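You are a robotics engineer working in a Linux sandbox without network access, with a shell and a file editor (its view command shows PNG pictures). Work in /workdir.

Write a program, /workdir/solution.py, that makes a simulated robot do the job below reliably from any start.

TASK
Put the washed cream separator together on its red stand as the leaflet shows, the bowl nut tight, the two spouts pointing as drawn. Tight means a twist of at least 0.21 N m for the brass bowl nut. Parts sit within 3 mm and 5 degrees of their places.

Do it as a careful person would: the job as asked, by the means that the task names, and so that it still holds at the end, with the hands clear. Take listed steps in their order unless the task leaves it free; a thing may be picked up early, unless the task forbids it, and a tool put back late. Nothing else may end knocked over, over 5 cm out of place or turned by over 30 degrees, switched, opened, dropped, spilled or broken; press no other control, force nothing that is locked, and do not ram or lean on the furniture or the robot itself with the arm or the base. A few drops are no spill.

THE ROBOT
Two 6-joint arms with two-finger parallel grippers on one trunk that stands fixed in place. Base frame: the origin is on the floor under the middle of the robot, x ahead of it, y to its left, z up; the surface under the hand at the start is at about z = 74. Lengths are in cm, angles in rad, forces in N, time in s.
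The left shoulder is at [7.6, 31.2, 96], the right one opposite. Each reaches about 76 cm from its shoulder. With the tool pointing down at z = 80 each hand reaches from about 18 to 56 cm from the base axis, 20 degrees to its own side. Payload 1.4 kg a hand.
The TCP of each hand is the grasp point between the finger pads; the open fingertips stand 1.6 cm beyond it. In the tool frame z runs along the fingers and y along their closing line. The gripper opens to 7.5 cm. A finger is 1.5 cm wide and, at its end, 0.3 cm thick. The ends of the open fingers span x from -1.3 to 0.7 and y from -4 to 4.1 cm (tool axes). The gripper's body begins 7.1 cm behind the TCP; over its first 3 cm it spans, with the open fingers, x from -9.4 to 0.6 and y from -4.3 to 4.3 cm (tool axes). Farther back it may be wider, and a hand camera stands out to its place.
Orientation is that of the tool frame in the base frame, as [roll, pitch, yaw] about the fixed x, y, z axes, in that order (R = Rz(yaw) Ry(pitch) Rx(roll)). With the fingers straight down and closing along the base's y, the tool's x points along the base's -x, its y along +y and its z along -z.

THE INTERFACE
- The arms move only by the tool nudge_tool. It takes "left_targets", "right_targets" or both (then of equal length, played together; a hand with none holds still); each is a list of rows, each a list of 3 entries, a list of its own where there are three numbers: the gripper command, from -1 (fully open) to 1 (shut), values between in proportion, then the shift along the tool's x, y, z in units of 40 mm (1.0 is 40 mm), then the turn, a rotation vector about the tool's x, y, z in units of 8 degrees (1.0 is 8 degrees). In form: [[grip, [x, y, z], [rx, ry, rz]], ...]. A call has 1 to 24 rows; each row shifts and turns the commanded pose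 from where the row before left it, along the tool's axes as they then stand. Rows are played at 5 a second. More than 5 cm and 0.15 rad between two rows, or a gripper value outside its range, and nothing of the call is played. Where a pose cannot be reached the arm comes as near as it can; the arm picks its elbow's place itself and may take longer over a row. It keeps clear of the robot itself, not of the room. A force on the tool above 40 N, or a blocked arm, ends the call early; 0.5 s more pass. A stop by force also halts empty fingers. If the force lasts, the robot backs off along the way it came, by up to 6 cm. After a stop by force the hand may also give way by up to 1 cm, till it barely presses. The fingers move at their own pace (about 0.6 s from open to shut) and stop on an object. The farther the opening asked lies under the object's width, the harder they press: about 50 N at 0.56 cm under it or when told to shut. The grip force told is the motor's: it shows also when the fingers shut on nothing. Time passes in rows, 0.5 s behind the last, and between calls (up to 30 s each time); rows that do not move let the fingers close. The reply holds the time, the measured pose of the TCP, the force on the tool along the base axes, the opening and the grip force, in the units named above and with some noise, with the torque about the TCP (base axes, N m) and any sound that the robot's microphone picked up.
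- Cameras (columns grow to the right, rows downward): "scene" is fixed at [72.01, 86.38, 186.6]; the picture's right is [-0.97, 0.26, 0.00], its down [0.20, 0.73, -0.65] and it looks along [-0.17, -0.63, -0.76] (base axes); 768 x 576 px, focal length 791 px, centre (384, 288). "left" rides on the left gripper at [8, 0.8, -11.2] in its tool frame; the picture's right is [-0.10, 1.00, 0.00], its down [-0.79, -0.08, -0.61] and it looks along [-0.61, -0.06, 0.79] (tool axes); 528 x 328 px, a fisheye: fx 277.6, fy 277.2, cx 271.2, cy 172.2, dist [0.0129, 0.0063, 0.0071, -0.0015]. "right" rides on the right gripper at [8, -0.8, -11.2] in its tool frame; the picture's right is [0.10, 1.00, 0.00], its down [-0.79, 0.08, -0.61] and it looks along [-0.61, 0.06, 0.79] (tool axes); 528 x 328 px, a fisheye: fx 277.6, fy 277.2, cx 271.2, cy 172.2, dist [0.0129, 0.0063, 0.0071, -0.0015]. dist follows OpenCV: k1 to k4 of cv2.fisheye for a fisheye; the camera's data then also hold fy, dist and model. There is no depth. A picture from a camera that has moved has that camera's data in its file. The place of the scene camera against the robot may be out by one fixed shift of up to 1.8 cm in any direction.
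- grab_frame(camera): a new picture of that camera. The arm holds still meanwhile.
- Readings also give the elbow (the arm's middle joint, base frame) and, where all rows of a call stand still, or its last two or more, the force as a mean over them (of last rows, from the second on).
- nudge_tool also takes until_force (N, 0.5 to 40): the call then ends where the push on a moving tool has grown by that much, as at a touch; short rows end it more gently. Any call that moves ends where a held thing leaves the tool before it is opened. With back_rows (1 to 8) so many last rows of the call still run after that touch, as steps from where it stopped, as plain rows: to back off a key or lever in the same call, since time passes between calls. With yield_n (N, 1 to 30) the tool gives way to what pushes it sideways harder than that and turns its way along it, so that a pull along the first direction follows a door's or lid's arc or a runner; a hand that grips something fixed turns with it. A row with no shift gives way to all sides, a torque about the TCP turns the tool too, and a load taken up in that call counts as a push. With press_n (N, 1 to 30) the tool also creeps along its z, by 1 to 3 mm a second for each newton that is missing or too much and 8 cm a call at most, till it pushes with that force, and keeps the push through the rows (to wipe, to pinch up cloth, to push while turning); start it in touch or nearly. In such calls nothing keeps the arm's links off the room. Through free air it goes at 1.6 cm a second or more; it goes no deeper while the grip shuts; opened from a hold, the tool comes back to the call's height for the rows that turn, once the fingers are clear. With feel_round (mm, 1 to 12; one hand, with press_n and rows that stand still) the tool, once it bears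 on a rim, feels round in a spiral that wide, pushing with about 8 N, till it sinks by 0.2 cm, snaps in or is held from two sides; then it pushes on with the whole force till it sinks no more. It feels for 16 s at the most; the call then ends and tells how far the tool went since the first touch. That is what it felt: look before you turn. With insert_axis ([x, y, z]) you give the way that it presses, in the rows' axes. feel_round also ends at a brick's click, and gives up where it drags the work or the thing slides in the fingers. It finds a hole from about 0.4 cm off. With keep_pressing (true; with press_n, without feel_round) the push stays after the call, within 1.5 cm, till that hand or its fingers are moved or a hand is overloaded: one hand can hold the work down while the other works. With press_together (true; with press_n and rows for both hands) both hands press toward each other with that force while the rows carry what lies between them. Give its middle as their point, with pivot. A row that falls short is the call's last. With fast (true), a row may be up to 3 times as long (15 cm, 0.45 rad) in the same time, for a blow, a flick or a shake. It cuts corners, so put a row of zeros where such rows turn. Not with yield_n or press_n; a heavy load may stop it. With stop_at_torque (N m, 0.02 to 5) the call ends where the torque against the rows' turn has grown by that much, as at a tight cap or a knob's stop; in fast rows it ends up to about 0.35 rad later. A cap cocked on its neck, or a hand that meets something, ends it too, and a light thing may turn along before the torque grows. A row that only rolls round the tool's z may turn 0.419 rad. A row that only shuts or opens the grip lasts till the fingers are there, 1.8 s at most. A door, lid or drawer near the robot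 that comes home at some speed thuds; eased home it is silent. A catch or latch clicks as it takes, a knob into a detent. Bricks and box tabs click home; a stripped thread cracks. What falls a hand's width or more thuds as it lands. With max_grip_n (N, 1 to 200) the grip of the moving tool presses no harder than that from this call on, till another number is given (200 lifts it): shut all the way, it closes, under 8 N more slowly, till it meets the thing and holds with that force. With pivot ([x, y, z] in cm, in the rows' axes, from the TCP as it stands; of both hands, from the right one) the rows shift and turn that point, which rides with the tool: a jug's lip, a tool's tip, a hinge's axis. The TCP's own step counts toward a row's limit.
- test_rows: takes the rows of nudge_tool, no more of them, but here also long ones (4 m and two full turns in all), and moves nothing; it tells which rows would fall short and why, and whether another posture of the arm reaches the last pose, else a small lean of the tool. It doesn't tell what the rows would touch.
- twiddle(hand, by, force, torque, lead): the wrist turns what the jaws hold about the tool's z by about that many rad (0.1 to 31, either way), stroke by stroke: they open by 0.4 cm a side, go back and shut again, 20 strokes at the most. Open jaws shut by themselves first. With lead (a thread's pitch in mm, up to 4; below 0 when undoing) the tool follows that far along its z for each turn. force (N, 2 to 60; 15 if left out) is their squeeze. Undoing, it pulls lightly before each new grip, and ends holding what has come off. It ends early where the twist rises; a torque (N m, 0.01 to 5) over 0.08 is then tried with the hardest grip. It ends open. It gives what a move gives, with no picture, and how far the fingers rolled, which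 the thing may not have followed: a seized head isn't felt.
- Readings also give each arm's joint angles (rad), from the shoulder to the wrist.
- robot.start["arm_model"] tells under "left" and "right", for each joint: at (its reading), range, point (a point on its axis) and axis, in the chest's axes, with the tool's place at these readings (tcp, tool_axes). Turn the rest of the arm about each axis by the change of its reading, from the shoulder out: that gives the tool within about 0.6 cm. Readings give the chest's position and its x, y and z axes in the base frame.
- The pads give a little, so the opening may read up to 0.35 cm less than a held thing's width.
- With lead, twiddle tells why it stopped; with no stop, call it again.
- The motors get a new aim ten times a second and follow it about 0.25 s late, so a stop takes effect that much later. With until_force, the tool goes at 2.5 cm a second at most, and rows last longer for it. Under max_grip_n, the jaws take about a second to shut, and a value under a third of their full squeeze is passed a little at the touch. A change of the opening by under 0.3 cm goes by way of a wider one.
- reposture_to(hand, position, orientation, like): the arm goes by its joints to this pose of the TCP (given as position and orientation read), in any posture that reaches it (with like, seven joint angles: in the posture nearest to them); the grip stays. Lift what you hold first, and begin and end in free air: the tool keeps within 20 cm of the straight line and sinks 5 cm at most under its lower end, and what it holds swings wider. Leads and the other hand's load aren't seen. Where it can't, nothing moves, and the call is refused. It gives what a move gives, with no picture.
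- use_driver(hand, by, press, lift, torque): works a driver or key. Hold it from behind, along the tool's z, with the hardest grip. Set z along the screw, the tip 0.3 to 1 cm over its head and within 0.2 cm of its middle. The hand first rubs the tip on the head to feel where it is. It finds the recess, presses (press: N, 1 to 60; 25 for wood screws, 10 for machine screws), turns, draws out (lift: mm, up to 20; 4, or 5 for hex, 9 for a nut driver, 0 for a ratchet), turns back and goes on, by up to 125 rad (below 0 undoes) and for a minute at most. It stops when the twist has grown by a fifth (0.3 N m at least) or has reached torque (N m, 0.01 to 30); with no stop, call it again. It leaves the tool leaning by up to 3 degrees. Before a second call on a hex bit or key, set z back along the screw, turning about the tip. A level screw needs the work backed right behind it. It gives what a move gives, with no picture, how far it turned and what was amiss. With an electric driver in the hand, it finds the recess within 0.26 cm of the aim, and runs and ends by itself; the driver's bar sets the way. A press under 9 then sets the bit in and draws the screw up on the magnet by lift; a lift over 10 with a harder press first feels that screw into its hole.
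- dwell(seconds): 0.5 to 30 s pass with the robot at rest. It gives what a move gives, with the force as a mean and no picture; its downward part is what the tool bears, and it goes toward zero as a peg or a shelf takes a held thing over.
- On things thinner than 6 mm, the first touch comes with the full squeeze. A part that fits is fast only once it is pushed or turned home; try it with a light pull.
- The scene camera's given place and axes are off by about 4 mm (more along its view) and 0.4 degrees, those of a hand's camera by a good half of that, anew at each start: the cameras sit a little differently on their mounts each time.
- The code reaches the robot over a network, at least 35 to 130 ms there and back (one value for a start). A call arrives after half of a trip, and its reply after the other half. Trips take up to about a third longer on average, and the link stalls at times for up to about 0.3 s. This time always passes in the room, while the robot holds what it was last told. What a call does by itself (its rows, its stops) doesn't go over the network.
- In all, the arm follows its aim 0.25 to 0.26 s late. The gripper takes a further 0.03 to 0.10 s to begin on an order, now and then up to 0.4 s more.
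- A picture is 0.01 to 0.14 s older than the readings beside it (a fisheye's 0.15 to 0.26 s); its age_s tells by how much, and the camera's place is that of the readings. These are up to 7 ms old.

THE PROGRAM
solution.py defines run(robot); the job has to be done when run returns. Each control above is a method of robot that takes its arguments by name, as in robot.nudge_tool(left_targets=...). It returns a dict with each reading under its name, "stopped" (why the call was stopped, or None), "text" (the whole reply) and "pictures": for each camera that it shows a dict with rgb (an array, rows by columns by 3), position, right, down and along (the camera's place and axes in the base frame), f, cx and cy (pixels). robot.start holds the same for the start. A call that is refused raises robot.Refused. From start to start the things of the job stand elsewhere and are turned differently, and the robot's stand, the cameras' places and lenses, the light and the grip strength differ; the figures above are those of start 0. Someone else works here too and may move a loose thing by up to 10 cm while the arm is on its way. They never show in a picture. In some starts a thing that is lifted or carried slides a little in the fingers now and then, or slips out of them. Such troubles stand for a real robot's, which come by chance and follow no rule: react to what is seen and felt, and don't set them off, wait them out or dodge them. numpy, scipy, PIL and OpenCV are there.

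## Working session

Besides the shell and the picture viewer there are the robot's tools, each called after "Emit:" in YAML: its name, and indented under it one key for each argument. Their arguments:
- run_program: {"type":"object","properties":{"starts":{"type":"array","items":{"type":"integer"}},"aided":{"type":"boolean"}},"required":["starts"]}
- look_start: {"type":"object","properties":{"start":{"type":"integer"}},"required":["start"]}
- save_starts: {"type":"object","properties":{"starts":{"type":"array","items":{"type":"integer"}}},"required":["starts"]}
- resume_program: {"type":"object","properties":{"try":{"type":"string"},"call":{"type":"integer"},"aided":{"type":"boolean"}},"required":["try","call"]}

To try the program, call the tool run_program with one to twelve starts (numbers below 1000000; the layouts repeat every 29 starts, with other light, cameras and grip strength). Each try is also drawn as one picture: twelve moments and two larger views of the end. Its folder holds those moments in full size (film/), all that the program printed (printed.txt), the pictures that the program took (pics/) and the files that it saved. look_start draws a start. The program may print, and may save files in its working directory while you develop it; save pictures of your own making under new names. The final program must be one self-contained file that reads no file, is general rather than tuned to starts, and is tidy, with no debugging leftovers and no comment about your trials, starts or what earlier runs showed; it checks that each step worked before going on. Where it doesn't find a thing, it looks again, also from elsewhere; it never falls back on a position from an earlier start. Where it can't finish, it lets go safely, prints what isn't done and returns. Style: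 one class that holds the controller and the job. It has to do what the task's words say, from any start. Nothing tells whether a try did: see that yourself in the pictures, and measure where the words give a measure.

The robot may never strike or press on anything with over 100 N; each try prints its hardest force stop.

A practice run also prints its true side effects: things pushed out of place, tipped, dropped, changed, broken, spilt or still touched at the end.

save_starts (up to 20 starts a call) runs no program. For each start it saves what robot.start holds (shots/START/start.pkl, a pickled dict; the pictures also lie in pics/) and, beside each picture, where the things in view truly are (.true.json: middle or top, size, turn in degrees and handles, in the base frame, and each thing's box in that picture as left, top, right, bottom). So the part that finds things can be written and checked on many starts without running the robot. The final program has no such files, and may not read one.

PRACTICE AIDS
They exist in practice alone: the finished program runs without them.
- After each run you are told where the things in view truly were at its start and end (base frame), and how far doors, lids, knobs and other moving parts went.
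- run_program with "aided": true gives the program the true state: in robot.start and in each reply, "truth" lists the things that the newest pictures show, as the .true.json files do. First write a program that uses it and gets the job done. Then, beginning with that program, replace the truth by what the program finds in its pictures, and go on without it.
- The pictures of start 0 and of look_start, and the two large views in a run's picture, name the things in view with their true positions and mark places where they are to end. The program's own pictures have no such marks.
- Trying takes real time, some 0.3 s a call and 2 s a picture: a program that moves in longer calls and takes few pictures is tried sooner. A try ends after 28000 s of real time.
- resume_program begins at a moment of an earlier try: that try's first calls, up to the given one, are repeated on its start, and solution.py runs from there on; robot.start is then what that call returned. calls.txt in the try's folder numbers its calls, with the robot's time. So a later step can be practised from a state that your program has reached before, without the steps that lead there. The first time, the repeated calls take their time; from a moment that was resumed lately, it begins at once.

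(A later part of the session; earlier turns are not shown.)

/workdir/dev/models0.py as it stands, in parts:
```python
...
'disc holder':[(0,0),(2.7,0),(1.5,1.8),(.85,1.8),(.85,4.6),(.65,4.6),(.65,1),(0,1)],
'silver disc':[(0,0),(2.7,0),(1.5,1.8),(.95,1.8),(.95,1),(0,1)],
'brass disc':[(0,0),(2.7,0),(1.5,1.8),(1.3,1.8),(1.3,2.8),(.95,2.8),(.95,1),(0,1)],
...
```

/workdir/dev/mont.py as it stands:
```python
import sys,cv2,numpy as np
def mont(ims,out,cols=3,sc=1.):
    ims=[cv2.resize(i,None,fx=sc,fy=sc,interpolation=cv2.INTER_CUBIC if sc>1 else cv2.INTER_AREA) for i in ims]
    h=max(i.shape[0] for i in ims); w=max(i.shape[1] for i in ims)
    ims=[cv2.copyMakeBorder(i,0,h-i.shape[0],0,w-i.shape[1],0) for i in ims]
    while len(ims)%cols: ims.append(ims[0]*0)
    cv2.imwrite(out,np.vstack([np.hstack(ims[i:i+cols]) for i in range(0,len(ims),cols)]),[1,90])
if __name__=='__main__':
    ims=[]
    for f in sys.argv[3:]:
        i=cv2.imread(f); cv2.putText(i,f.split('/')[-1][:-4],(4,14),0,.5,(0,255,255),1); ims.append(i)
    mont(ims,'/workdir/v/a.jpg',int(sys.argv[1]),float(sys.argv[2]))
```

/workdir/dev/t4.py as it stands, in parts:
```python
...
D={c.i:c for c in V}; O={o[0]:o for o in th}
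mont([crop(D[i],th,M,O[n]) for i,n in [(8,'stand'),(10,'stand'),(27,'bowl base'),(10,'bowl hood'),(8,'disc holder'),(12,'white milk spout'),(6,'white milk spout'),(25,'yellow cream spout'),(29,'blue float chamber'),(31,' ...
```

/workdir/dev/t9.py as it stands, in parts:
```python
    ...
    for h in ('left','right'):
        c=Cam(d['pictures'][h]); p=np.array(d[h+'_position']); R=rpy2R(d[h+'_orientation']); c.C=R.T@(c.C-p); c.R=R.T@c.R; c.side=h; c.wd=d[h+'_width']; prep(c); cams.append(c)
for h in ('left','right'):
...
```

```bash
mkdir -p /workdir/src; cd /workdir/src; cat > a_geom.py <<'EOF'
"""Puts the cream separator together on its red stand.

Every part is a turned shape of known profile. Its outline is fitted to the edges in the
pictures, and one Kalman filter holds the places of the parts together with the errors of
the arms and cameras. Lengths are in cm, angles in rad; poses are 4 x 4 matrices.
"""
from types import SimpleNamespace as Record

import cv2
import numpy as np
from scipy.spatial import ConvexHull
from scipy.spatial.transform import Rotation

UP = np.array([0.0, 0.0, 1.0])
DEG = np.pi / 180
TABLE = 74.0
HANDS = ("left", "right")
SIDE = {"left": 1, "right": -1}


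# ---------------------------------------------------------------- poses

def unit(v):
    return v / (np.linalg.norm(v, axis=-1, keepdims=True) + 1e-12)


def wrap(angle):
    return (angle + np.pi) % (2 * np.pi) - np.pi


def heading(angle):
    """The level unit vector at this azimuth."""
    return np.stack([np.cos(angle), np.sin(angle), np.zeros_like(angle, float)], -1)


def azimuth(v):
    return np.arctan2(v[..., 1], v[..., 0])


def spin(vector):
    return Rotation.from_rotvec(vector).as_matrix()


def pose(place=(0, 0, 0), axes=np.eye(3)):
    place = np.asarray(place, float)
    out = np.zeros(np.broadcast_shapes(place.shape[:-1], axes.shape[:-2]) + (4, 4))
    out[..., :3, :3], out[..., :3, 3], out[..., 3, 3] = axes, place, 1
    return out


def inverse(frame):
    return np.linalg.inv(frame)


def transform(frame, points):
    return points @ np.swapaxes(frame[..., :3, :3], -1, -2) + frame[..., None, :3, 3]


def stepped(frame, step):
    """The pose shifted by step[:3] and turned about its own origin by step[3:]."""
    return pose(frame[..., :3, 3] + step[..., :3], spin(step[..., 3:]) @ frame[..., :3, :3])


def step_between(start, end):
    turn = Rotation.from_matrix(end[..., :3, :3] @ np.swapaxes(start[..., :3, :3], -1, -2))
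    return np.concatenate([end[..., :3, 3] - start[..., :3, 3], turn.as_rotvec()], -1)


def raised(frame, height):
    return pose(height * UP) @ frame


def lean(frame):
    """The angle between a part's axis and the vertical."""
    return np.arccos(np.clip(frame[2, 2], -1, 1))


def tool_axes(bearing, tilt):
    """Fingers that close level and lean from straight down by tilt towards bearing."""
    bearing, tilt = np.broadcast_arrays(np.asarray(bearing, float), np.asarray(tilt, float))
    along = np.sin(tilt)[..., None] * heading(bearing) - np.cos(tilt)[..., None] * UP
    across = heading(bearing + np.pi / 2)
    return np.stack([np.cross(across, along), across, along], -1)


# ---------------------------------------------------------------- the arms

SHOULDER, UPPER_ARM, FOREARM, WRIST, HAND, TCP_OFFSET = 2.0, 26.4, 25.23, 7.38, 16.64, 4.42
JOINT_LOW = np.array([-2.55, -1.53, 0.0, -1.295, -1.53, -2.059])
JOINT_HIGH = np.array([2.55, 2.05, 2.81, 1.776, 1.53, 2.059])


def arm_base(hand):
    return np.array([6.0, 30.0 * SIDE[hand], 96.0])


def joints_for(hand, tool):
    """Swing, shoulder, elbow, wrist pitch, wrist yaw and roll for a pose, and the spare reach."""
    x, z = tool[..., :3, 0], tool[..., :3, 2]
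    knuckle = tool[..., :3, 3] - TCP_OFFSET * x - HAND * z - arm_base(hand)
    swing = azimuth(knuckle)
    out, across = heading(swing), heading(swing + np.pi / 2)
    pitch = wrap(np.arctan2((z * out).sum(-1), z[..., 2]) - 2) + 2
    reach = np.hypot(knuckle[..., 0], knuckle[..., 1]) - SHOULDER - WRIST * np.sin(pitch)
    rise = knuckle[..., 2] - WRIST * np.cos(pitch)
    span = np.hypot(reach, rise)
    elbow = np.arccos(np.clip((span ** 2 - UPPER_ARM ** 2 - FOREARM ** 2) / (2 * UPPER_ARM * FOREARM), -1, 1))
    shoulder = np.arctan2(reach, rise) - np.arctan2(FOREARM * np.sin(elbow), UPPER_ARM + FOREARM * np.cos(elbow))
    unrolled = np.cos(pitch)[..., None] * out - np.sin(pitch)[..., None] * UP
    roll = np.arctan2((x * np.cross(z, unrolled)).sum(-1), (x * unrolled).sum(-1))
    yaw = np.arcsin(np.clip((z * across).sum(-1), -1, 1))
    joints = np.stack([swing, shoulder, elbow, pitch - shoulder - elbow, yaw, roll], -1)
    return joints, UPPER_ARM + FOREARM - span


def arm_chain(hand, joints):
    """The tool's pose, and the places of shoulder, elbow, wrist and knuckle."""
    out, across = heading(joints[..., 0]), heading(joints[..., 0] + np.pi / 2)
    slopes = np.cumsum(joints[..., 1:4], -1)[..., None]
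    links = np.sin(slopes) * out[..., None, :] + np.cos(slopes) * UP
    lengths = np.array([[UPPER_ARM], [FOREARM], [WRIST]])
    places = arm_base(hand) + np.cumsum(np.concatenate([SHOULDER * out[..., None, :], lengths * links], -2), -2)
    yaw, roll = joints[..., 4:5], joints[..., 5:6]
    z = np.cos(yaw) * links[..., 2, :] + np.sin(yaw) * across
    unrolled = np.cross(across, links[..., 2, :])
    x = np.cos(roll) * unrolled + np.sin(roll) * np.cross(z, unrolled)
    return pose(places[..., 3, :] + HAND * z + TCP_OFFSET * x, np.stack([x, np.cross(z, x), z], -1)), places


def joint_errors(hand, joints, errors):
    """How far the joints stand from their readings: fixed offsets and the sag under their weight."""
    tool, places = arm_chain(hand, joints)
    shoulder, elbow, wrist, knuckle = np.moveaxis(places, -2, 0)
    masses = [(1.2, (shoulder + elbow) / 2), (0.9, (elbow + wrist) / 2), (0.4, knuckle),
              (0.7, knuckle + 7 * tool[..., :3, 2])]
    across = heading(joints[..., 0] + np.pi / 2)
    axes = [across, across, across, np.cross(across, unit(knuckle - wrist))]
    loads = np.zeros(joints.shape)
    for k, (hinge, axis) in enumerate(zip((shoulder, elbow, wrist, knuckle), axes)):
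        lever = sum(mass * (centre - hinge) for mass, centre in masses[k:])
        loads[..., k + 1] = (np.cross(lever, -0.0981 * UP) * axis).sum(-1)
    return errors[..., :6] + errors[..., 6:12] * loads

EOF
cat > b_vision.py <<'EOF'

# ---------------------------------------------------------------- shapes

def turned(*profile):
    """A solid of revolution; its (radius, height) profile runs out along the foot, up and in again."""
    profile = np.array(profile, float)
    sides = np.roll(profile, -1, 0) - profile
    bends = np.abs(wrap(azimuth(sides) - azimuth(np.roll(sides, 1, 0))))
    rims = np.flatnonzero((bends > 26 * DEG) & (profile[:, 0] > 0.25))
    return Record(profile=profile, sides=sides, rims=rims, radius=profile[:, 0].max(), height=profile[:, 1].max())


SHAPES = {
    "stand": turned((0, 0), (7, 0), (7, .6), (6.6, .6), (6, 6.2), (5.92, 6.55), (5.72, 6.82), (5.4, 6.97), (5.1, 7),
                    (4.6, 7), (4.6, 7.6), (4.1, 7.6), (4.1, 7), (1.4, 7), (1.4, 7.8), (.33, 7.8), (.33, 8.5),
                    (.24, 8.72), (0, 8.8)),
    "base": turned((0, 0), (3.5, 0), (3.5, .8), (2.8, .8), (2.8, 1.15), (.6, 1.15), (.6, 8.26), (.42, 8.8),
                   (.31, 8.8), (.31, 7), (0, 7)),
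    "ring": turned((2.88, 0), (3.3, 0), (3.3, .5), (2.88, .5)),
    "holder": turned((0, 0), (2.7, 0), (1.44, 1.8), (.89, 1.8), (.88, 4.3), (.8, 4.6), (.63, 4.6), (.63, 1), (0, 1)),
    "silver disc": turned((0, 0), (2.7, 0), (1.44, 1.8), (.94, 1.8), (.94, .2), (0, .2)),
    "brass disc": turned((0, 0), (2.7, 0), (1.44, 1.8), (1.24, 1.8), (1.24, 2.8), (.94, 2.8), (.94, .2), (0, .2)),
    "hood": turned((0, 0), (3.2, 0), (3.2, 2.8), (1.69, 5.25), (1.69, 6), (.6, 6), (.6, 4), (0, 4)),
    "nut": turned((.62, 0), (1.42, 0), (1.42, 1.3), (.62, 1.3)),
    "white spout": turned((4.7, 0), (5, 0), (5, 4.55), (5.8, 4.55), (5.8, 6.6), (5.48, 6.6), (5.48, 4.85),
                          (4.22, 4.85), (4.22, 5.5), (3.98, 5.5), (3.98, 4.55), (4.7, 4.55)),
    "yellow spout": turned((2.6, 0), (5.2, 0), (5.2, .65), (5.8, .65), (5.8, 4), (5.48, 4), (5.48, .95),
                           (2.88, .95), (2.88, 1.47), (2.6, 1.47)),
    "chamber": turned((0, 0), (5.2, 0), (5.2, .65), (5.8, .65), (5.8, 3.6), (5.48, 3.6), (5.48, 1), (3.09, 1),
                      (3.09, 1.6), (2.79, 1.6), (2.79, 1), (0, 1)),
    "float": turned((0, 0), (2.4, 0), (2.6, .4), (2.6, 2), (0, 2)),
    "tank": turned((0, 0), (5.2, 0), (5.3, .4), (7.47, 2.7), (8.55, 8.5), (8.3, 8.5), (7.3, 2.9), (5.3, .9),
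                   (1.1, .9), (1.1, 2), (.67, 2), (.67, .5), (0, .5)),
    "plug": turned((0, 0), (.55, 0), (.55, 5.2), (1.06, 5.2), (1.06, 7.1), (0, 7.1)),
}

# One finger as (x, outward from its pad, z) in tool axes: the lines that its camera sees, and its bulk.
FINGER_LINES = (np.array([(-3.18, 0, -2.2), (-2.02, 0, -.3), (-.32, 0, 1.65)]),
                np.array([(.6, .31, .98), (.65, .49, -.3), (.7, .68, -1.5), (.75, 1.39, -3.3), (.8, 1.95, -4.8)]))
FINGER_FACES = ConvexHull([(.7, -.1, 1.75), (-.45, -.1, 1.75), (.7, .4, 1.75), (-2.2, -.1, -.2), (-6, -.1, -5),
                           (.9, -.1, -5), (.9, 2.2, -5), (-3, 2.2, -5)]).equations
PALM_FACES = ConvexHull([(x, y, z) for x in (-9.4, 1.2) for y in (-6.5, 6.5) for z in (-8, -4.6)]).equations


def behind_turned(shape, points, eye):
    """Whether the solid stands between each point and the eye, all in its own frame."""
    length = np.linalg.norm(eye - points, axis=1, keepdims=True)
    way = (eye - points) / length
    rise = np.where(np.abs(shape.sides[:, 1]) < 1e-3, 1e-3, shape.sides[:, 1])
    slope = shape.sides[:, 0] / rise
    radius, growth = shape.profile[:, 0] + slope * (points[:, 2:] - shape.profile[:, 1]), slope * way[:, 2:]
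    a = (way[:, :2] ** 2).sum(1, keepdims=True) - growth ** 2 + 1e-12
    b = (points[:, :2] * way[:, :2]).sum(1, keepdims=True) - radius * growth
    square = b * b - a * ((points[:, :2] ** 2).sum(1, keepdims=True) - radius ** 2)
    t = (np.array([-1, 1])[:, None, None] * np.sqrt(np.maximum(square, 0)) - b) / a
    share = (points[:, 2:] + t * way[:, 2:] - shape.profile[:, 1]) / rise
    return ((square > 0) & (t > 0.06) & (t < length) & (share >= 0) & (share <= 1)).any((0, 2))


def behind_convex(faces, points, eye):
    start = points @ faces[:, :3].T + faces[:, 3]
    end = faces[:, :3] @ eye + faces[:, 3]
    crossing = start / np.where(np.abs(start - end) < 1e-9, 1e-9, start - end)
    enter = np.where(start > end, crossing, 0).max(1)
    leave = np.where(start > end, 1, crossing).min(1)
    return np.maximum(enter, 0) < np.minimum(leave, 1)


def behind_gripper(width, points, eye):
    """Whether palm or fingers hide points given in tool axes."""
    hidden = behind_convex(PALM_FACES, points, eye)
    for mirror in np.array([(1, 1, 1), (1, -1, 1)]):
        pad = np.array([0, width / 2, 0])
        hidden |= behind_convex(FINGER_FACES, points * mirror - pad, eye * mirror - pad)
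    return hidden


def turned_outline(shape, eye, spacing):
    """Points along the rims and silhouette that the eye sees, with their directions, in the solid's frame."""
    points, directions, facing = [], [], azimuth(eye)
    for radius, height in shape.profile[shape.rims]:
        count = max(8, int(2 * np.pi * radius / spacing))
        angles = facing + np.arange(count) * 2 * np.pi / count
        points.append(radius * heading(angles) + height * UP)
        directions.append(heading(angles + np.pi / 2))
    for (radius, height), (widening, rise) in zip(shape.profile, shape.sides):
        if rise < 0.25 or radius == 0:
            continue
        cosine = (radius + widening / rise * (eye[2] - height)) / (np.hypot(eye[0], eye[1]) + 1e-6)
        if abs(cosine) < 1:
            count = max(1, int(np.hypot(widening, rise) / spacing))
            shares = (np.arange(count)[:, None] + 0.5) / count
            for out in heading(facing + np.array([-1, 1]) * np.arccos(cosine)):
                points.append((radius + shares * widening) * out + (height + shares * rise) * UP)
                directions.append(np.tile(unit(widening * out + rise * UP), (count, 1)))
    points, directions = np.vstack(points), np.vstack(directions)
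    seen = ~behind_turned(shape, points + 0.02 * unit(points * [1, 1, 0]) * (directions[:, 2:] != 0), eye)
    return points[seen], directions[seen]


def finger_outline(width):
    points, directions = [], []
    for line in FINGER_LINES:
        for start, end in zip(line, line[1:]):
            count = int(np.linalg.norm(end - start) / 0.15)
            shares = (np.arange(count)[:, None] + 0.5) / count
            for mirror in np.array([(1, 1, 1), (1, -1, 1)]):
                points.append((start + shares * (end - start) + [0, width / 2, 0]) * mirror)
                directions.append(np.tile(unit(end - start) * mirror, (count, 1)))
    return np.vstack(points), np.vstack(directions)


# ---------------------------------------------------------------- pictures

def picture_pose(picture):
    axes = np.array([picture["right"], picture["down"], picture["along"]]).T
    return pose(picture["position"], Rotation.from_matrix(axes).as_matrix())


def make_view(picture):
    """A picture with its lens, its tones evened out, and its edge strength in eight directions."""
    tones = np.sqrt(picture["rgb"].astype(np.float32) + 4)
    tones *= 10 / np.median(tones)
    soft = cv2.GaussianBlur(tones, (0, 0), 1.0)
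    dx, dy = cv2.Sobel(soft, cv2.CV_32F, 1, 0) / 8, cv2.Sobel(soft, cv2.CV_32F, 0, 1) / 8
    slopes = np.array([np.linalg.norm(dx * np.cos(a) + dy * np.sin(a), axis=2) for a in np.arange(8) * np.pi / 8])
    edges = np.maximum(slopes - np.roll(slopes, 4, 0), 0)
    return Record(rgb=picture["rgb"], tones=cv2.GaussianBlur(tones, (0, 0), 0.6), edges=edges / (edges + 0.2),
                  size=np.array(tones.shape[1::-1]), focal=np.array([picture["f"], picture.get("fy", picture["f"])]),
                  centre=np.array([picture["cx"], picture["cy"]]) - 0.5, fisheye=picture.get("dist"),
                  given=picture_pose(picture), pose=picture_pose(picture))


def project(view, points):
    local = (points - view.pose[:3, 3]) @ view.pose[:3, :3]
    if view.fisheye is None:
        return local[..., :2] / np.maximum(local[..., 2:], 1e-3) * view.focal + view.centre
    off_axis = np.hypot(local[..., 0], local[..., 1]) + 1e-9
    angle = np.arctan2(off_axis, local[..., 2])
    bent = angle * np.polyval([*view.fisheye[::-1], 1], angle ** 2)
    return local[..., :2] * (bent / off_axis)[..., None] * view.focal + view.centre


def in_picture(view, pixels, border=4):
    return ((pixels > border) & (pixels < view.size - 1 - border)).all(-1)


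def sample(image, pixels):
    """The image between its pixels; pixels is a table of (column, row)."""
    return cv2.remap(image, pixels.astype(np.float32), None, cv2.INTER_LINEAR, borderMode=cv2.BORDER_REPLICATE)


def edge_strength(view, pixels, normals):
    direction = np.round(azimuth(normals) * 8 / np.pi).astype(int) % 8
    pixels = np.clip(np.round(pixels).astype(int), 0, view.size - 1)
    return view.edges[direction, pixels[..., 1], pixels[..., 0]]


def outline_in(view, points, directions):
    """Where an outline falls in the picture, its normals there, and how its pixels follow a shift."""
    pixels = project(view, points)
    flow = np.stack([project(view, points + 0.01 * axis) - pixels for axis in np.eye(3)], -1) / 0.01
    along = unit(np.einsum("nij,nj->ni", flow, directions))
    return pixels, along[:, ::-1] * [-1, 1], flow


def nearest_edges(view, pixels, normals, width):
    """How far along each normal the likeliest edge lies, and how clear it is (0 to 1)."""
    offsets = np.arange(-width - 1, width + 1.01, 0.5)
    line = pixels[:, None] + normals[:, None] * offsets[:, None]
    along = (normals[:, ::-1] * [-1, 1])[:, None]
    tones = sum(sample(view.tones, line + k * along) for k in (-1, 0, 1)) / 3
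    slope = np.linalg.norm(tones[:, 2:] - tones[:, :-2], axis=2)
    left, middle, right, offsets = slope[:, :-2], slope[:, 1:-1], slope[:, 2:], offsets[2:-2]
    merit = ((middle >= right) & (middle > left)) * middle / (middle + 0.4) * np.exp(-1.4 * (offsets / width) ** 2)
    best = np.arange(len(pixels)), merit.argmax(1)
    left, middle, right, found = left[best], middle[best], right[best], merit[best] > 0
    distance = offsets[best[1]] + 0.25 * (left - right) / np.minimum(left - 2 * middle + right, -1e-6)
    return distance * found, found * middle ** 2 / (middle ** 2 + 0.09)


def best_shift(view, points, directions, spread):
    """The shift within the given covariance that lays an outline best onto the picture's edges."""
    thin = slice(None, None, max(1, len(points) // 120))
    pixels, normals, flow = outline_in(view, points[thin], directions[thin])
    root = np.linalg.cholesky(spread)
    gains, axes = np.linalg.eigh(root.T @ np.einsum("nij,nik->jk", flow, flow) @ root / len(flow))
    counts = np.minimum(2 * np.sqrt(np.maximum(gains, 0)), (3, 20, 20)).astype(int)
    grid = np.stack(np.meshgrid(*[np.arange(-n, n + 1) * 3 / max(n, 1) for n in counts]), -1).reshape(-1, 3)
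    grid = grid[(grid ** 2).sum(1) < 10]
    shifts = grid @ (root @ axes).T
    strength = edge_strength(view, pixels + np.einsum("nij,kj->kni", flow, shifts), normals).mean(1)
    return shifts[np.argmax(60 * strength - 0.5 * (grid ** 2).sum(1))]


def fit_outline(view, trace, start, spread):
    """Fits a body's pose to the picture, from a guess and its covariance; None if too little shows.

    trace(pose) gives the body's visible outline. The score is the share of it that lies on edges.
    """
    points, directions = trace(start)
    if len(points) < 16:
        return None
    stiffness = np.linalg.inv(spread)
    step = np.r_[best_shift(view, points, directions, spread[:3, :3]), 0, 0, 0]
    step = spread[:, :3] @ np.linalg.solve(spread[:3, :3], step[:3])
    for width in (4, 4, 3, 2.5, 2, 1.5):
        found = stepped(start, step)
        points, directions = trace(found)
        if len(points) < 16:
            return None
        pixels, normals, flow = outline_in(view, points, directions)
        distance, clarity = nearest_edges(view, pixels, normals, width)
        push = np.einsum("ni,nij->nj", normals, flow)
        slopes = np.hstack([push, np.cross(points - found[:3, 3], push)])
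        weights = clarity / (1 + (distance / (0.3 * width)) ** 2) / (0.15 + len(points) / 400)
        covariance = np.linalg.inv(stiffness + slopes.T @ (slopes * weights[:, None]))
        step = step + covariance @ (slopes.T @ (weights * distance) - stiffness @ step)
    score = np.mean(edge_strength(view, pixels, normals) * np.exp(-0.5 * (distance / 0.8) ** 2) * (clarity > 0))
    return Record(pose=stepped(start, step), step=step, covariance=covariance, score=score, points=len(points),
                  surprise=step @ stiffness @ step)

EOF
cat > c_filter.py <<'EOF'

# ---------------------------------------------------------------- the robot and its job

# The filter's state: for each arm its joint offsets, sag, camera mount and slack; then the fixed camera.
ARM_SPREAD = np.r_[[1.5 * DEG] * 3, [3 * DEG] * 3, 0, .003, .004, .015, .015, 0,
                   [.25] * 3, [.3 * DEG] * 3, [.1] * 3, [.15 * DEG] * 3]
ERRORS, MOUNT, SLACK = slice(0, 12), slice(12, 18), slice(18, 24)
STATE = {"left": slice(0, 24), "right": slice(24, 48), "scene": slice(48, 54)}
SCENE_SPREAD = np.r_[[1.0] * 3, [.45 * DEG] * 3]


class Assembler:
    """Finds the parts, moves the arms and puts the separator together."""

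    def __init__(self, robot):
        self.robot = robot
        self.readings = robot.start
        self.state = np.zeros(STATE["scene"].stop)
        self.spread = np.diag(np.r_[ARM_SPREAD, ARM_SPREAD, SCENE_SPREAD] ** 2)
        self.things = []
        self.arms = {}
        for hand in HANDS:
            reading = self.reading(hand)
            mount = inverse(reading) @ picture_pose(robot.start["pictures"][hand])
            self.arms[hand] = Record(aim=reading, grip=-1.0, mount=mount, looked_from=reading, held=None, hold=None)

    # ------------------------------------------------------------ where things are

    def reading(self, hand):
        axes = Rotation.from_euler("xyz", self.readings[hand + "_orientation"]).as_matrix()
        return pose(self.readings[hand + "_position"], axes)

    def width(self, hand):
        return self.readings[hand + "_width"]

    def tool(self, hand, reading=None, errors=None):
        """Where the tool truly is when it reads so."""
        reading = self.reading(hand) if reading is None else reading
        errors = self.state[STATE[hand]] if errors is None else errors
        joints = joints_for(hand, reading)[0]
        bent = arm_chain(hand, joints + joint_errors(hand, joints, errors))[0]
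        return stepped(bent @ inverse(arm_chain(hand, joints)[0]) @ reading, errors[..., SLACK])

    def joints(self, hand, tool):
        """The joint readings that truly bring the tool to this pose, and the spare reach."""
        errors = self.state[STATE[hand]]
        joints, spare = joints_for(hand, stepped(tool, -errors[SLACK]))
        return joints - joint_errors(hand, joints, errors), spare

    def camera_pose(self, view, errors):
        if view.camera == "scene":
            return stepped(view.given, errors)
        mount = self.arms[view.camera].mount
        return self.tool(view.camera, view.given @ inverse(mount), errors) @ stepped(mount, errors[..., MOUNT])

    def place(self, thing):
        return self.state[thing.slot]

    def thing_pose(self, thing):
        """The pose of a thing's foot; a spout's x runs along its pipe."""
        for hand, arm in self.arms.items():
            if arm.held is thing:
                return self.tool(hand) @ arm.hold
        return pose(self.place(thing), spin(thing.yaw * UP))

    def add_thing(self, kind, place, spread):
        size = len(self.state)
        thing = Record(kind=kind, shape=SHAPES[kind], slot=slice(size, size + 3), yaw=0.0, fitted=False)
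        self.state, self.spread = np.pad(self.state, (0, 3)), np.pad(self.spread, (0, 3))
        self.things.append(thing)
        self.set_place(thing, place, spread)
        return thing

    def set_place(self, thing, place, spread, carrier=None):
        """Starts a thing's place anew; standing on a carrier, it shares the doubt about that one's place."""
        self.state[thing.slot] = place
        self.spread[thing.slot] = self.spread[carrier.slot] if carrier else 0
        self.spread[:, thing.slot] = self.spread[:, carrier.slot] if carrier else 0
        self.spread[thing.slot, thing.slot] += np.diag(np.square(spread))

    def hidden(self, view, points, but):
        """Which points are out of the picture, or behind the fingers or a thing other than this one."""
        eye = view.pose[:3, 3]
        hidden = ~in_picture(view, project(view, points))
        if view.camera in HANDS:
            to_tool = inverse(self.tool(view.camera))
            hidden |= behind_gripper(self.width(view.camera), transform(to_tool, points), transform(to_tool, eye)[0])
        rays = unit(points - eye)
        for other in self.things:
            if other is not but:
                frame = self.thing_pose(other)
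                middle = transform(frame, other.shape.height / 2 * UP)[0] - eye
                size = np.hypot(other.shape.radius, other.shape.height / 2)
                near = ~hidden & (middle @ middle - (rays @ middle) ** 2 < size ** 2)
                if near.any():
                    back = inverse(frame)
                    hidden[near] = behind_turned(other.shape, transform(back, points[near]), transform(back, eye)[0])
        return hidden

    def tracer(self, view, shape, thing=None):
        """A function that gives the visible outline of this shape at a pose."""
        def trace(frame):
            eye = transform(inverse(frame), view.pose[:3, 3])[0]
            points, directions = turned_outline(shape, eye, 3 * np.linalg.norm(eye) / view.focal[0])
            points, directions = transform(frame, points), directions @ frame[:3, :3].T
            seen = ~self.hidden(view, points, thing)
            return points[seen], directions[seen]
        return trace

    def absorb(self, fit, slopes, spread):
        """Updates the filter from a fit whose guess depended on the state by slopes and had this covariance."""
        gain = self.spread @ slopes.T @ np.linalg.inv(spread)
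        self.state = self.state + gain @ fit.step
        self.spread = self.spread - gain @ (spread - fit.covariance) @ gain.T

    def camera_slopes(self, view, point):
        """How a body at this point seems to shift and turn in the view as the state changes."""
        errors = self.state[STATE[view.camera]]
        view.pose = self.camera_pose(view, errors)
        moves = step_between(view.pose, self.camera_pose(view, errors + 1e-4 * np.eye(len(errors)))) / 1e-4
        moves[:, :3] += np.cross(moves[:, 3:], point - view.pose[:3, 3])
        slopes = np.zeros((6, len(self.state)))
        slopes[:, STATE[view.camera]] = -moves.T
        return slopes

    def sight(self, view, thing):
        """Looks for a standing thing where it is believed to be; True if it is there, None if out of sight."""
        slopes = self.camera_slopes(view, self.place(thing))
        slopes[:3, thing.slot] = np.eye(3)
        away = self.place(thing) - view.pose[:3, 3]
        depth = 0.01 * away @ away / view.focal[0] / np.sqrt(thing.shape.radius) + 0.002
        noise = np.diag(np.r_[[0.015 + 0.2 * np.linalg.norm(away) / view.focal[0]] * 3, [0.5 * DEG] * 3] ** 2)
        noise[:3, :3] += np.outer(unit(away), unit(away)) * (4 * depth) ** 2
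        spread = slopes @ self.spread @ slopes.T + noise
        fit = fit_outline(view, self.tracer(view, thing.shape, thing), self.thing_pose(thing), spread)
        self.last_fit = fit
        if fit is None or fit.points < 30:
            return None
        if fit.score < 0.25 or fit.surprise > 25:
            return False
        self.absorb(fit, slopes, spread)
        return True

    def find_fingers(self, view):
        """Learns from the fingers in the picture how the camera sits on its hand."""
        hand = view.camera
        tool = self.tool(hand)
        points, directions = finger_outline(self.width(hand))
        slopes = self.camera_slopes(view, tool[:3, 3])
        slopes[:, :STATE[hand].start + MOUNT.start] = slopes[:, STATE[hand].start + MOUNT.stop:] = 0
        spread = slopes @ self.spread @ slopes.T + np.diag(np.r_[[0.02] * 3, [0.3 * DEG] * 3] ** 2)
        fit = fit_outline(view, lambda frame: (transform(frame, points), directions @ frame[:3, :3].T), tool, spread)
        self.last_fit = fit
        if fit.score > 0.3:
            self.absorb(fit, slopes, spread)

    def take_view(self, camera, picture):
        """Makes a view of a picture; an arm's slack is the less known the farther it has moved."""
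        view = make_view(picture)
        view.camera = camera
        if camera in HANDS:
            arm = self.arms[camera]
            moved = step_between(arm.looked_from, self.reading(camera))
            arm.looked_from = self.reading(camera)
            kept = np.exp(-np.linalg.norm(moved[:3]) / 25 - np.linalg.norm(moved[3:]) - 0.02)
            slack = np.arange(len(self.state))[STATE[camera]][SLACK]
            self.state[slack] *= kept
            self.spread[slack] *= kept
            self.spread[:, slack] *= kept
            self.spread[slack, slack] += (1 - kept ** 2) * ARM_SPREAD[SLACK] ** 2
        view.pose = self.camera_pose(view, self.state[STATE[camera]])
        return view
EOF
cat > ../dev/lib.py <<'EOF'
import pickle,json,glob,sys,time,os
sys.path.insert(0,'/workdir/dev')
from mont import mont
for f in sorted(glob.glob('/workdir/src/[a-f]_*.py')): pass
exec(compile(''.join(open(f).read() for f in sorted(glob.glob('/workdir/src/[a-m]_*.py'))),'/workdir/v/all.py','exec'))
open('/workdir/v/all.py','w').write(''.join(open(f).read() for f in sorted(glob.glob('/workdir/src/[a-m]_*.py'))))
np.set_printoptions(suppress=True,linewidth=200,precision=2)
NAMES={'bowl base':'base','black sealing ring':'ring','disc holder':'holder','bowl hood':'hood','white milk spout':'white spout','yellow cream spout':'yellow spout','blue float chamber':'chamber','orange float':'float','milk tank':'tank'}
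def truth_list(T):
    out=[]
    for t in T:
        p=np.array(t['centre'][:2]+t['foot_top_z'][:1]); a=np.radians(t['yaw'])
        if 'spout' in t['name']: p-=2.85*heading(a)
        out.append((NAMES.get(t['name'],t['name']),p,a))
    return out
def shot_truth(s):
    out=[]
    for f in glob.glob(f'/workdir/shots/{s}/pics/*.true.json'):
        for t in truth_list(json.load(open(f))['things']):
            if not any(o[0]==t[0] and np.linalg.norm(o[1]-t[1])<1 for o in out): out.append(t)
    return out
def overlay(A,view,sc=2,gam=.7,things=None):
    im=cv2.resize((255*(view.rgb[...,::-1]/255.)**gam).astype(np.uint8),None,fx=sc,fy=sc,interpolation=cv2.INTER_CUBIC)
    for t in things or A.things:
        P,_=A.tracer(view,t.shape,t)(A.thing_pose(t))
        for u in np.round((project(view,P)+.5)*sc-.5).astype(int): im[u[1],u[0]]=(255,0,255)
    return im
EOF
cat > ../dev/u1.py <<'EOF'
from lib import *
L=pickle.load(open('../runs/005_start5/log.pkl','rb'))
A=Assembler(Record(start=L[0][2])); TR=shot_truth(5)+[('stand',np.array([48.01,2.92,74]),0),('nut',np.array([35.45,-12.9,74]),0),('plug',np.array([39.28,15.85,78.1]),0)]
rng=np.random.default_rng(0)
for k,p,a in TR: A.add_thing(k,p+[.5,-.5,0]+rng.normal(size=3)*[.3,.3,0],[.7,.7,.03 if k!='plug' else .3]).true=p
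for h in HANDS:
    v=A.take_view(h,L[0][2]['pictures'][h]); A.find_fingers(v); print(h,A.last_fit.score,A.state[STATE[h]][MOUNT])
pics=[('scene',L[0][2]['pictures']['scene'],L[0][2],0)]; last=L[0][2]
for i,(n,k,r) in enumerate(L):
    if 'left_position' in r: last=r
    if n=='grab_frame': pics.append((k['camera'],r['pictures'][k['camera']],last,i))
out=[]
for c,pic,rep,i in pics:
    t0=time.time(); A.readings=rep; v=A.take_view(c,pic); s=''
    for t in sorted(A.things,key=lambda t:(t.kind!='stand',np.linalg.norm(A.place(t)-v.pose[:3,3]))):
        if c!='scene' and np.linalg.norm(A.place(t)-v.pose[:3,3])>55: continue
        ok=A.sight(v,t); f=A.last_fit
        if ok is not None: s+=f" {t.kind[:2]}{'' if ok else '!'}{f.score*100:.0f}/{f.surprise:.0f}"
    v.pose=A.camera_pose(v,A.state[STATE[c]]); out.append((i,v,rep))
    sl=A.state[STATE[c]][-6:]; print(i,c[0],f'{time.time()-t0:.1f}',sl[:3],(sl[3:]/DEG).round(1),s)
for h in HANDS: x=A.state[STATE[h]]; print(h,x[:12]/DEG,x[12:15],x[15:18]/DEG)
print(np.array([A.place(t)-t.true for t in A.things]).T)
pickle.dump((A.state,out),open('u1.pkl','wb'))
EOF
cd ../dev; python u1.py
```

```text
left 0.7599353791324729 [-0.05  0.21  0.18 -0.    0.    0.  ]
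right 0.8085682553355542 [ 0.03 -0.05  0.14 -0.   -0.    0.  ]
0 s 1.2 [0.45 0.77 0.95] [-0.2 -0.4  0.1]  st52/5 si65/1 si67/1 si64/1 si58/1 br58/0 si54/0 pl62/2 si59/0 wh56/0 ri54/0 ho44/1 ho42/2 nu60/1 ba42/1 ch53/2 fl71/1 ye!21/1 ta47/5
3 l 0.7 [-0.01 -0.01 -0.  ] [ 0. -0.  0.]  st30/1 wh73/5 ho!23/2 nu!15/8 ba!23/4 ch!24/18 fl!8/4 ye63/13
5 l 0.6 [-0.05 -0.02  0.03] [ 0.1 -0.2  0.1]  st52/14 nu71/18 ho48/6 ba53/3 ch57/7 fl68/4 ye57/17
7 l 0.5 [-0.11 -0.06  0.04] [ 0.3 -0.2  0. ]  st59/4 ho46/0 ba50/3 ch58/1 fl65/3 ye72/9
9 l 0.5 [-0.05 -0.09  0.08] [ 0.1 -0.2  0.1]  st58/7 ba45/1 ho42/0 wh65/8 ch61/1 fl63/3
11 l 0.8 [ 0.   -0.06  0.04] [ 0.1 -0.2  0.1]  st57/3 ho56/2 ho49/5 ba43/1 nu68/1 ch56/1 fl64/4 ye59/2
13 l 0.6 [-0.05 -0.03  0.03] [ 0.1 -0.1 -0.1]  ba51/1 ch57/0 fl69/1 ye68/2
15 l 0.8 [-0.02 -0.04  0.06] [ 0.1 -0.2  0. ]  st57/1 nu68/1 ho44/1 ba54/1 ch58/0 fl69/2 ye61/1
17 l 0.9 [ 0.01 -0.01  0.06] [ 0.1 -0.   0.1]  st51/2 ho49/1 ho54/2 nu69/1 ba52/0 ch55/0 fl61/2 ye62/1
19 l 0.7 [-0.1   0.16 -0.06] [-0.1 -0.2  0. ]  st69/9 ho46/4 ch62/8 ta53/10
21 l 0.5 [-0.04  0.15 -0.09] [-0.1 -0.2  0.1]  st45/3 wh43/9 ho42/7 ch52/5
23 l 0.6 [-0.02  0.08 -0.05] [-0.1 -0.1  0.1]  st!14/5 wh!18/5 ho!12/3 ch!18/2
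25 l 0.6 [-0.01  0.03 -0.02] [-0. -0.  0.]  st!15/3 wh!10/6 ho!9/2 ch!14/5
27 l 0.9 [-0.1  -0.07  0.07] [-0.  -0.  -0.1]  st46/4 pl57/1 ri68/5 wh63/1 ho51/2 nu70/1 ho42/0 ba42/1 ch47/3
29 l 0.7 [-0.07  0.09 -0.09] [-0.2 -0.2  0.2]  st47/5 si73/11 si63/2 si77/3 pl59/4 si74/1 ri63/1 wh63/0 ba50/1
31 l 0.8 [-0.11  0.03 -0.07] [-0.2 -0.1  0. ]  st37/1 br68/4 si75/0 si80/1 si64/2 pl54/5 wh55/1 ho38/1
33 l 0.9 [-0.02  0.02 -0.04] [-0.1 -0.   0. ]  st51/0 br58/0 si75/0 si57/1 si75/1 si75/0 si76/0 pl84/2 si80/1 ri64/2 wh45/0 ho54/1 ba47/0
35 l 1.1 [-0.1   0.02 -0.02] [-0.1  0.1 -0. ]  st51/3 si78/2 br63/1 si50/0 si68/2 si72/0 pl64/4 si72/1 ri58/2 wh43/1 ho49/0 ho40/0 ba40/0
37 l 0.7 [-0.11 -0.14 -0.12] [-0.  -0.1 -0.1]  st41/6 ri53/2 pl78/5 ho57/2 ba53/1 ho43/3
39 l 1.0 [-0.08 -0.13 -0.09] [ 0.1 -0.1 -0.1]  st44/3 ri59/2 pl68/1 ho55/1 ba50/1 ho48/1 ch51/1 ye62/5 fl55/3
43 l 0.8 [-0.03 -0.05  0.02] [ 0.2 -0.  -0. ]  st59/5 nu65/1 ho49/0 ba53/1 ch58/0 fl67/2 ye65/1
46 l 0.8 [-0.03 -0.12  0.07] [ 0.2 -0.  -0. ]  st61/12 nu74/1 ho51/2 ba53/1 ch58/1 fl69/3 ye67/1
49 l 0.8 [-0.07 -0.16  0.04] [ 0.2 -0.  -0.1]  st59/8 nu67/2 ho47/1 ba53/1 ch58/1 fl71/3 ye66/3
52 l 0.6 [ 0.01 -0.09  0.09] [ 0.2 -0.1  0. ]  st59/11 ho48/3 ba53/4 ch58/4 fl61/4 ye65/1
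55 l 0.7 [ 0.02 -0.08  0.09] [ 0.2 -0.1  0. ]  st61/4 nu72/0 ho50/0 ba54/1 ch59/0 fl65/2 ye64/1
58 l 0.7 [-0.02 -0.08  0.05] [ 0.3 -0.   0. ]  st56/5 nu63/1 ho46/2 ba54/1 ch57/0 fl68/2 ye64/1
61 l 0.6 [-0.01 -0.08  0.04] [ 0.3 -0.   0. ]  st59/3 nu68/1 ho45/0 ba55/1 ch55/0 fl67/2 ye65/1
64 l 0.7 [-0.07 -0.16  0.05] [ 0.2 -0.  -0. ]  st59/10 nu71/1 ho48/4 ba55/2 ch59/2 fl72/3 ye63/2
67 l 0.6 [-0.05 -0.13  0.03] [ 0.3 -0.  -0. ]  st59/3 nu68/2 ho46/1 ba53/1 ch57/0 fl69/2 ye65/1
70 l 0.7 [-0.04 -0.16  0.08] [ 0.3 -0.  -0. ]  st59/7 ho49/1 ba53/1 ch58/1 fl68/3 ye65/1
73 l 0.7 [-0.06 -0.15  0.06] [ 0.3 -0.1 -0.1]  st60/4 nu64/2 ho48/1 ba53/1 ch58/1 fl70/2 ye64/2
76 l 0.6 [ 0.   -0.09  0.07] [ 0.3 -0.1  0. ]  st59/6 ho49/3 ba55/5 ch58/4 fl69/5 ye65/3
94 r 0.8 [0.02 0.   0.  ] [-0.  0.  0.]  st62/0 nu80/3 ho62/3 ye83/2 ba66/10 ri62/3 fl66/8 si61/1 br42/2 ta52/4 si47/1
96 r 0.9 [ 0.03 -0.04 -0.03] [ 0.   0.  -0.1]  st53/8 nu76/2 ho54/0 ba61/2 ri54/4 fl57/7 si61/2 ch66/0 br41/0 ho41/5 si53/1 ta54/2
98 r 0.7 [ 0.14 -0.05 -0.03] [-0.1 -0.  -0. ]  st44/4 nu72/1 ho59/1 ri64/1 ba58/2 fl61/2 ch64/2
100 r 0.9 [ 0.12 -0.09 -0.08] [-0.1 -0.   0. ]  st49/6 nu79/2 ho59/0 ri57/1 ba61/0 si60/1 ch63/1 br42/1 si47/0 si57/0 wh57/3
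102 r 0.8 [-0.01  0.11 -0.06] [ 0.1 -0.   0.1]  st48/3 ba65/10 fl81/2 ch64/4 ho47/6 ta55/2 wh59/2
104 r 0.5 [-0.05  0.27  0.04] [ 0.3  0.  -0.2]  st51/9 ye66/12 nu81/3 ba72/4
106 r 0.6 [-0.09  0.27  0.  ] [ 0.2 -0.  -0. ]  st45/1 ye69/7 fl59/12 ba62/5 ch60/5 ta47/1
108 r 0.4 [ 0.    0.08 -0.02] [0.1 0.1 0. ]  fl67/2 ba71/0 ch69/1 ta36/1 ho42/1
110 r 0.5 [ 0.1   0.16 -0.05] [ 0.1  0.1 -0. ]  st39/6 ch65/15 ho54/6 ta44/1
112 r 0.5 [ 0.12  0.12 -0.08] [0.  0.1 0. ]  st45/5 ch65/3 ta42/2 ho50/2
114 r 0.3 [ 0.05 -0.03 -0.08] [-0.  0.  0.]  ta40/2 ch73/1
116 r 0.3 [ 0.04  0.02 -0.12] [0.  0.1 0. ]  ta42/3 ch70/1
118 r 1.0 [ 0.12 -0.05 -0.01] [-0.1 -0.1  0. ]  st51/5 pl62/4 ho39/3 ch69/1 si65/4 wh62/1
120 r 0.9 [ 0.19 -0.08  0.01] [-0.1 -0.1 -0.1]  st52/9 pl53/5 ho44/1 si77/3 ch66/2 wh62/1 si62/2 si57/1
126 r 0.2 [ 0. -0.  0.] [-0. -0. -0.] 
127 l 0.7 [-0.15 -0.12 -0.03] [-0.1 -0.   0.1]  st50/5 pl44/2 si66/6 ri66/1 ho50/1 wh66/1 nu70/0 ho37/0
129 r 0.2 [ 0. -0.  0.] [-0. -0. -0.] 
130 l 1.0 [-0.14 -0.08 -0.01] [-0.1 -0.1 -0. ]  st50/4 si54/1 pl55/3 ri72/0 br54/1 si68/1 si66/1 si70/1 nu75/2 si68/0 si67/0 wh54/1 ba52/1 ch58/0 fl70/1
132 r 0.2 [ 0. -0.  0.] [-0. -0. -0.] 
133 l 1.0 [-0.11 -0.04  0.04] [-0.1 -0.1 -0. ]  st53/2 pl58/3 si62/2 br54/0 si68/1 ho41/0 wh55/0 ch65/3
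135 r 0.2 [ 0. -0.  0.] [-0. -0. -0.] 
136 l 0.8 [-0.05 -0.01 -0.08] [-0.   0.   0.2]  st50/1 pl48/3 si74/5 ri66/0 wh68/3 ho44/1
138 r 0.2 [ 0. -0.  0.] [-0. -0. -0.] 
139 l 0.6 [-0.06 -0.04 -0.09] [-0.1  0.   0.2]  st51/2 pl52/3 si75/1 ri63/0 wh66/0 ho47/0 ho48/1
141 r 0.1 [ 0. -0.  0.] [-0. -0. -0.] 
142 l 0.9 [-0.1  -0.09 -0.01] [-0.1 -0.1 -0. ]  st50/4 si61/1 pl56/2 ri73/0 br54/0 si70/1 si66/1 si68/0 si65/0 si63/0 wh61/1 ba51/1 ho40/1 ch56/1 fl67/1
143 s 1.1 [3.27 0.85 0.98] [-0.2 -0.5 -1.6]  st54/2 si67/0 si68/1 si66/0 si62/1 br59/0 si56/1 si59/0 pl63/3 wh61/0 ri52/1 ho45/0 ho47/1 nu63/1 ba!24/1 ch53/1 fl!13/2 ye51/3 ta46/3
left [-2.22 -1.93  0.84 -5.14  1.91  2.47  0.    0.12  0.    0.44 -0.39  0.  ] [-0.06  0.18  0.19] [-0.2   0.13  0.08]
right [-0.55 -0.19 -0.   -0.45 -2.52 -0.97  0.    0.02 -0.    0.15  0.77  0.  ] [-0.    0.02  0.12] [ 0.27  0.13 -0.  ]
[[ 0.6   1.13  0.75  1.98  1.82  1.3   2.    1.84  1.58  1.56  1.15  1.63  0.02  0.67  0.26  0.15  1.11  0.55  1.3 ]
 [-1.12 -0.62 -0.63 -0.4  -0.42 -0.47 -0.7  -0.71 -0.72 -0.43 -1.33 -1.13 -0.78 -1.47 -1.24 -1.79 -1.02 -0.75 -0.69]
 [ 0.01 -0.02  0.02  0.02  0.02  0.02  0.02  0.02  0.01  0.01 -0.02  0.01  0.08 -0.04 -0.11 -0.03 -0.05  0.04 -0.19]]
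```

```bash
cd /workdir/dev; cat > u2.py <<'EOF'
from lib import *
out=[]
for run in ('004_start5','005_start5'):
  L=pickle.load(open(f'../runs/{run}/log.pkl','rb'))
  ARM_SPREAD[SLACK]=[.3]*3+[.4*DEG]*3
  A=Assembler(Record(start=L[0][2])); TR=shot_truth(5)+[('stand',np.array([48.01,2.92,74]),0),('nut',np.array([35.45,-12.9,74]),0),('plug',np.array([39.28,15.85,78.1]),0)]
  for k,p,a in TR: A.add_thing(k,p,[.04,.04,.03] if k not in('plug','nut','stand') else [.1,.1,.03]).true=p
  for h in HANDS:
    v=A.take_view(h,L[0][2]['pictures'][h]); A.find_fingers(v)
  pics=[]; last=L[0][2]
  for i,(n,k,r) in enumerate(L):
    if 'left_position' in r: last=r
    if n=='grab_frame' and k['camera']!='scene': pics.append((k['camera'],r['pictures'][k['camera']],last,i))
  for rep_ in range(2):
   for c,pic,rep,i in pics:
    A.readings=rep; A.arms[c].looked_from=pose([0,0,0]); v=A.take_view(c,pic); s=''; n=0
    for t in sorted(A.things,key=lambda t:(t.kind!='stand',np.linalg.norm(A.place(t)-v.pose[:3,3]))):
        if np.linalg.norm(A.place(t)-v.pose[:3,3])>55: continue
        ok=A.sight(v,t); f=A.last_fit; n+=bool(ok)
        if ok is not None: s+=f" {t.kind[:2]}{'' if ok else '!'}{f.score*100:.0f}/{f.surprise:.0f}"
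    v.pose=A.camera_pose(v,A.state[STATE[c]])
    if rep_ and n>=3:
        out.append(Record(run=run,i=i,hand=c,pose=v.pose,given=v.given,mount=A.arms[c].mount,rep={k:x for k,x in rep.items() if k not in('pictures','truth')},pic=pic,n=n))
        sl=A.state[STATE[c]][-6:]
        if '!' in s: print(i,c[0],sl[:3],(sl[3:]/DEG).round(1),s)
  for h in HANDS: x=A.state[STATE[h]]; print(h,x[:12]/DEG,x[12:15],x[15:18]/DEG)
pickle.dump(out,open('u2.pkl','wb')); print(len(out))
EOF
python u2.py
```

```text
left [-1.67 -4.01  4.26 -6.79  1.75  1.35  0.   -0.01  0.44  0.86  0.04  0.  ] [0.03 0.15 0.22] [-0.33 -0.31  0.02]
right [ 1.11 -0.21  0.09 -0.45 -2.58 -0.86  0.   -0.    0.04  0.69  0.01  0.  ] [ 0.03 -0.04  0.14] [ 0.05 -0.04  0.  ]
21 l [-0.32  0.26 -0.67] [-0.4 -0.4  0.5]  st37/5 wh!24/0 ho34/15 ch51/11
left [-1.87 -4.88  3.7  -6.12  2.21  1.61  0.    0.14  0.25  0.42 -0.09  0.  ] [-0.05  0.07  0.16] [-0.67  0.13  0.08]
right [ 1.01 -0.63  0.18 -0.42 -2.68 -0.83  0.    0.05  0.02  0.24  0.22  0.  ] [ 0.02 -0.01  0.13] [ 0.17  0.04 -0.01]
61
```

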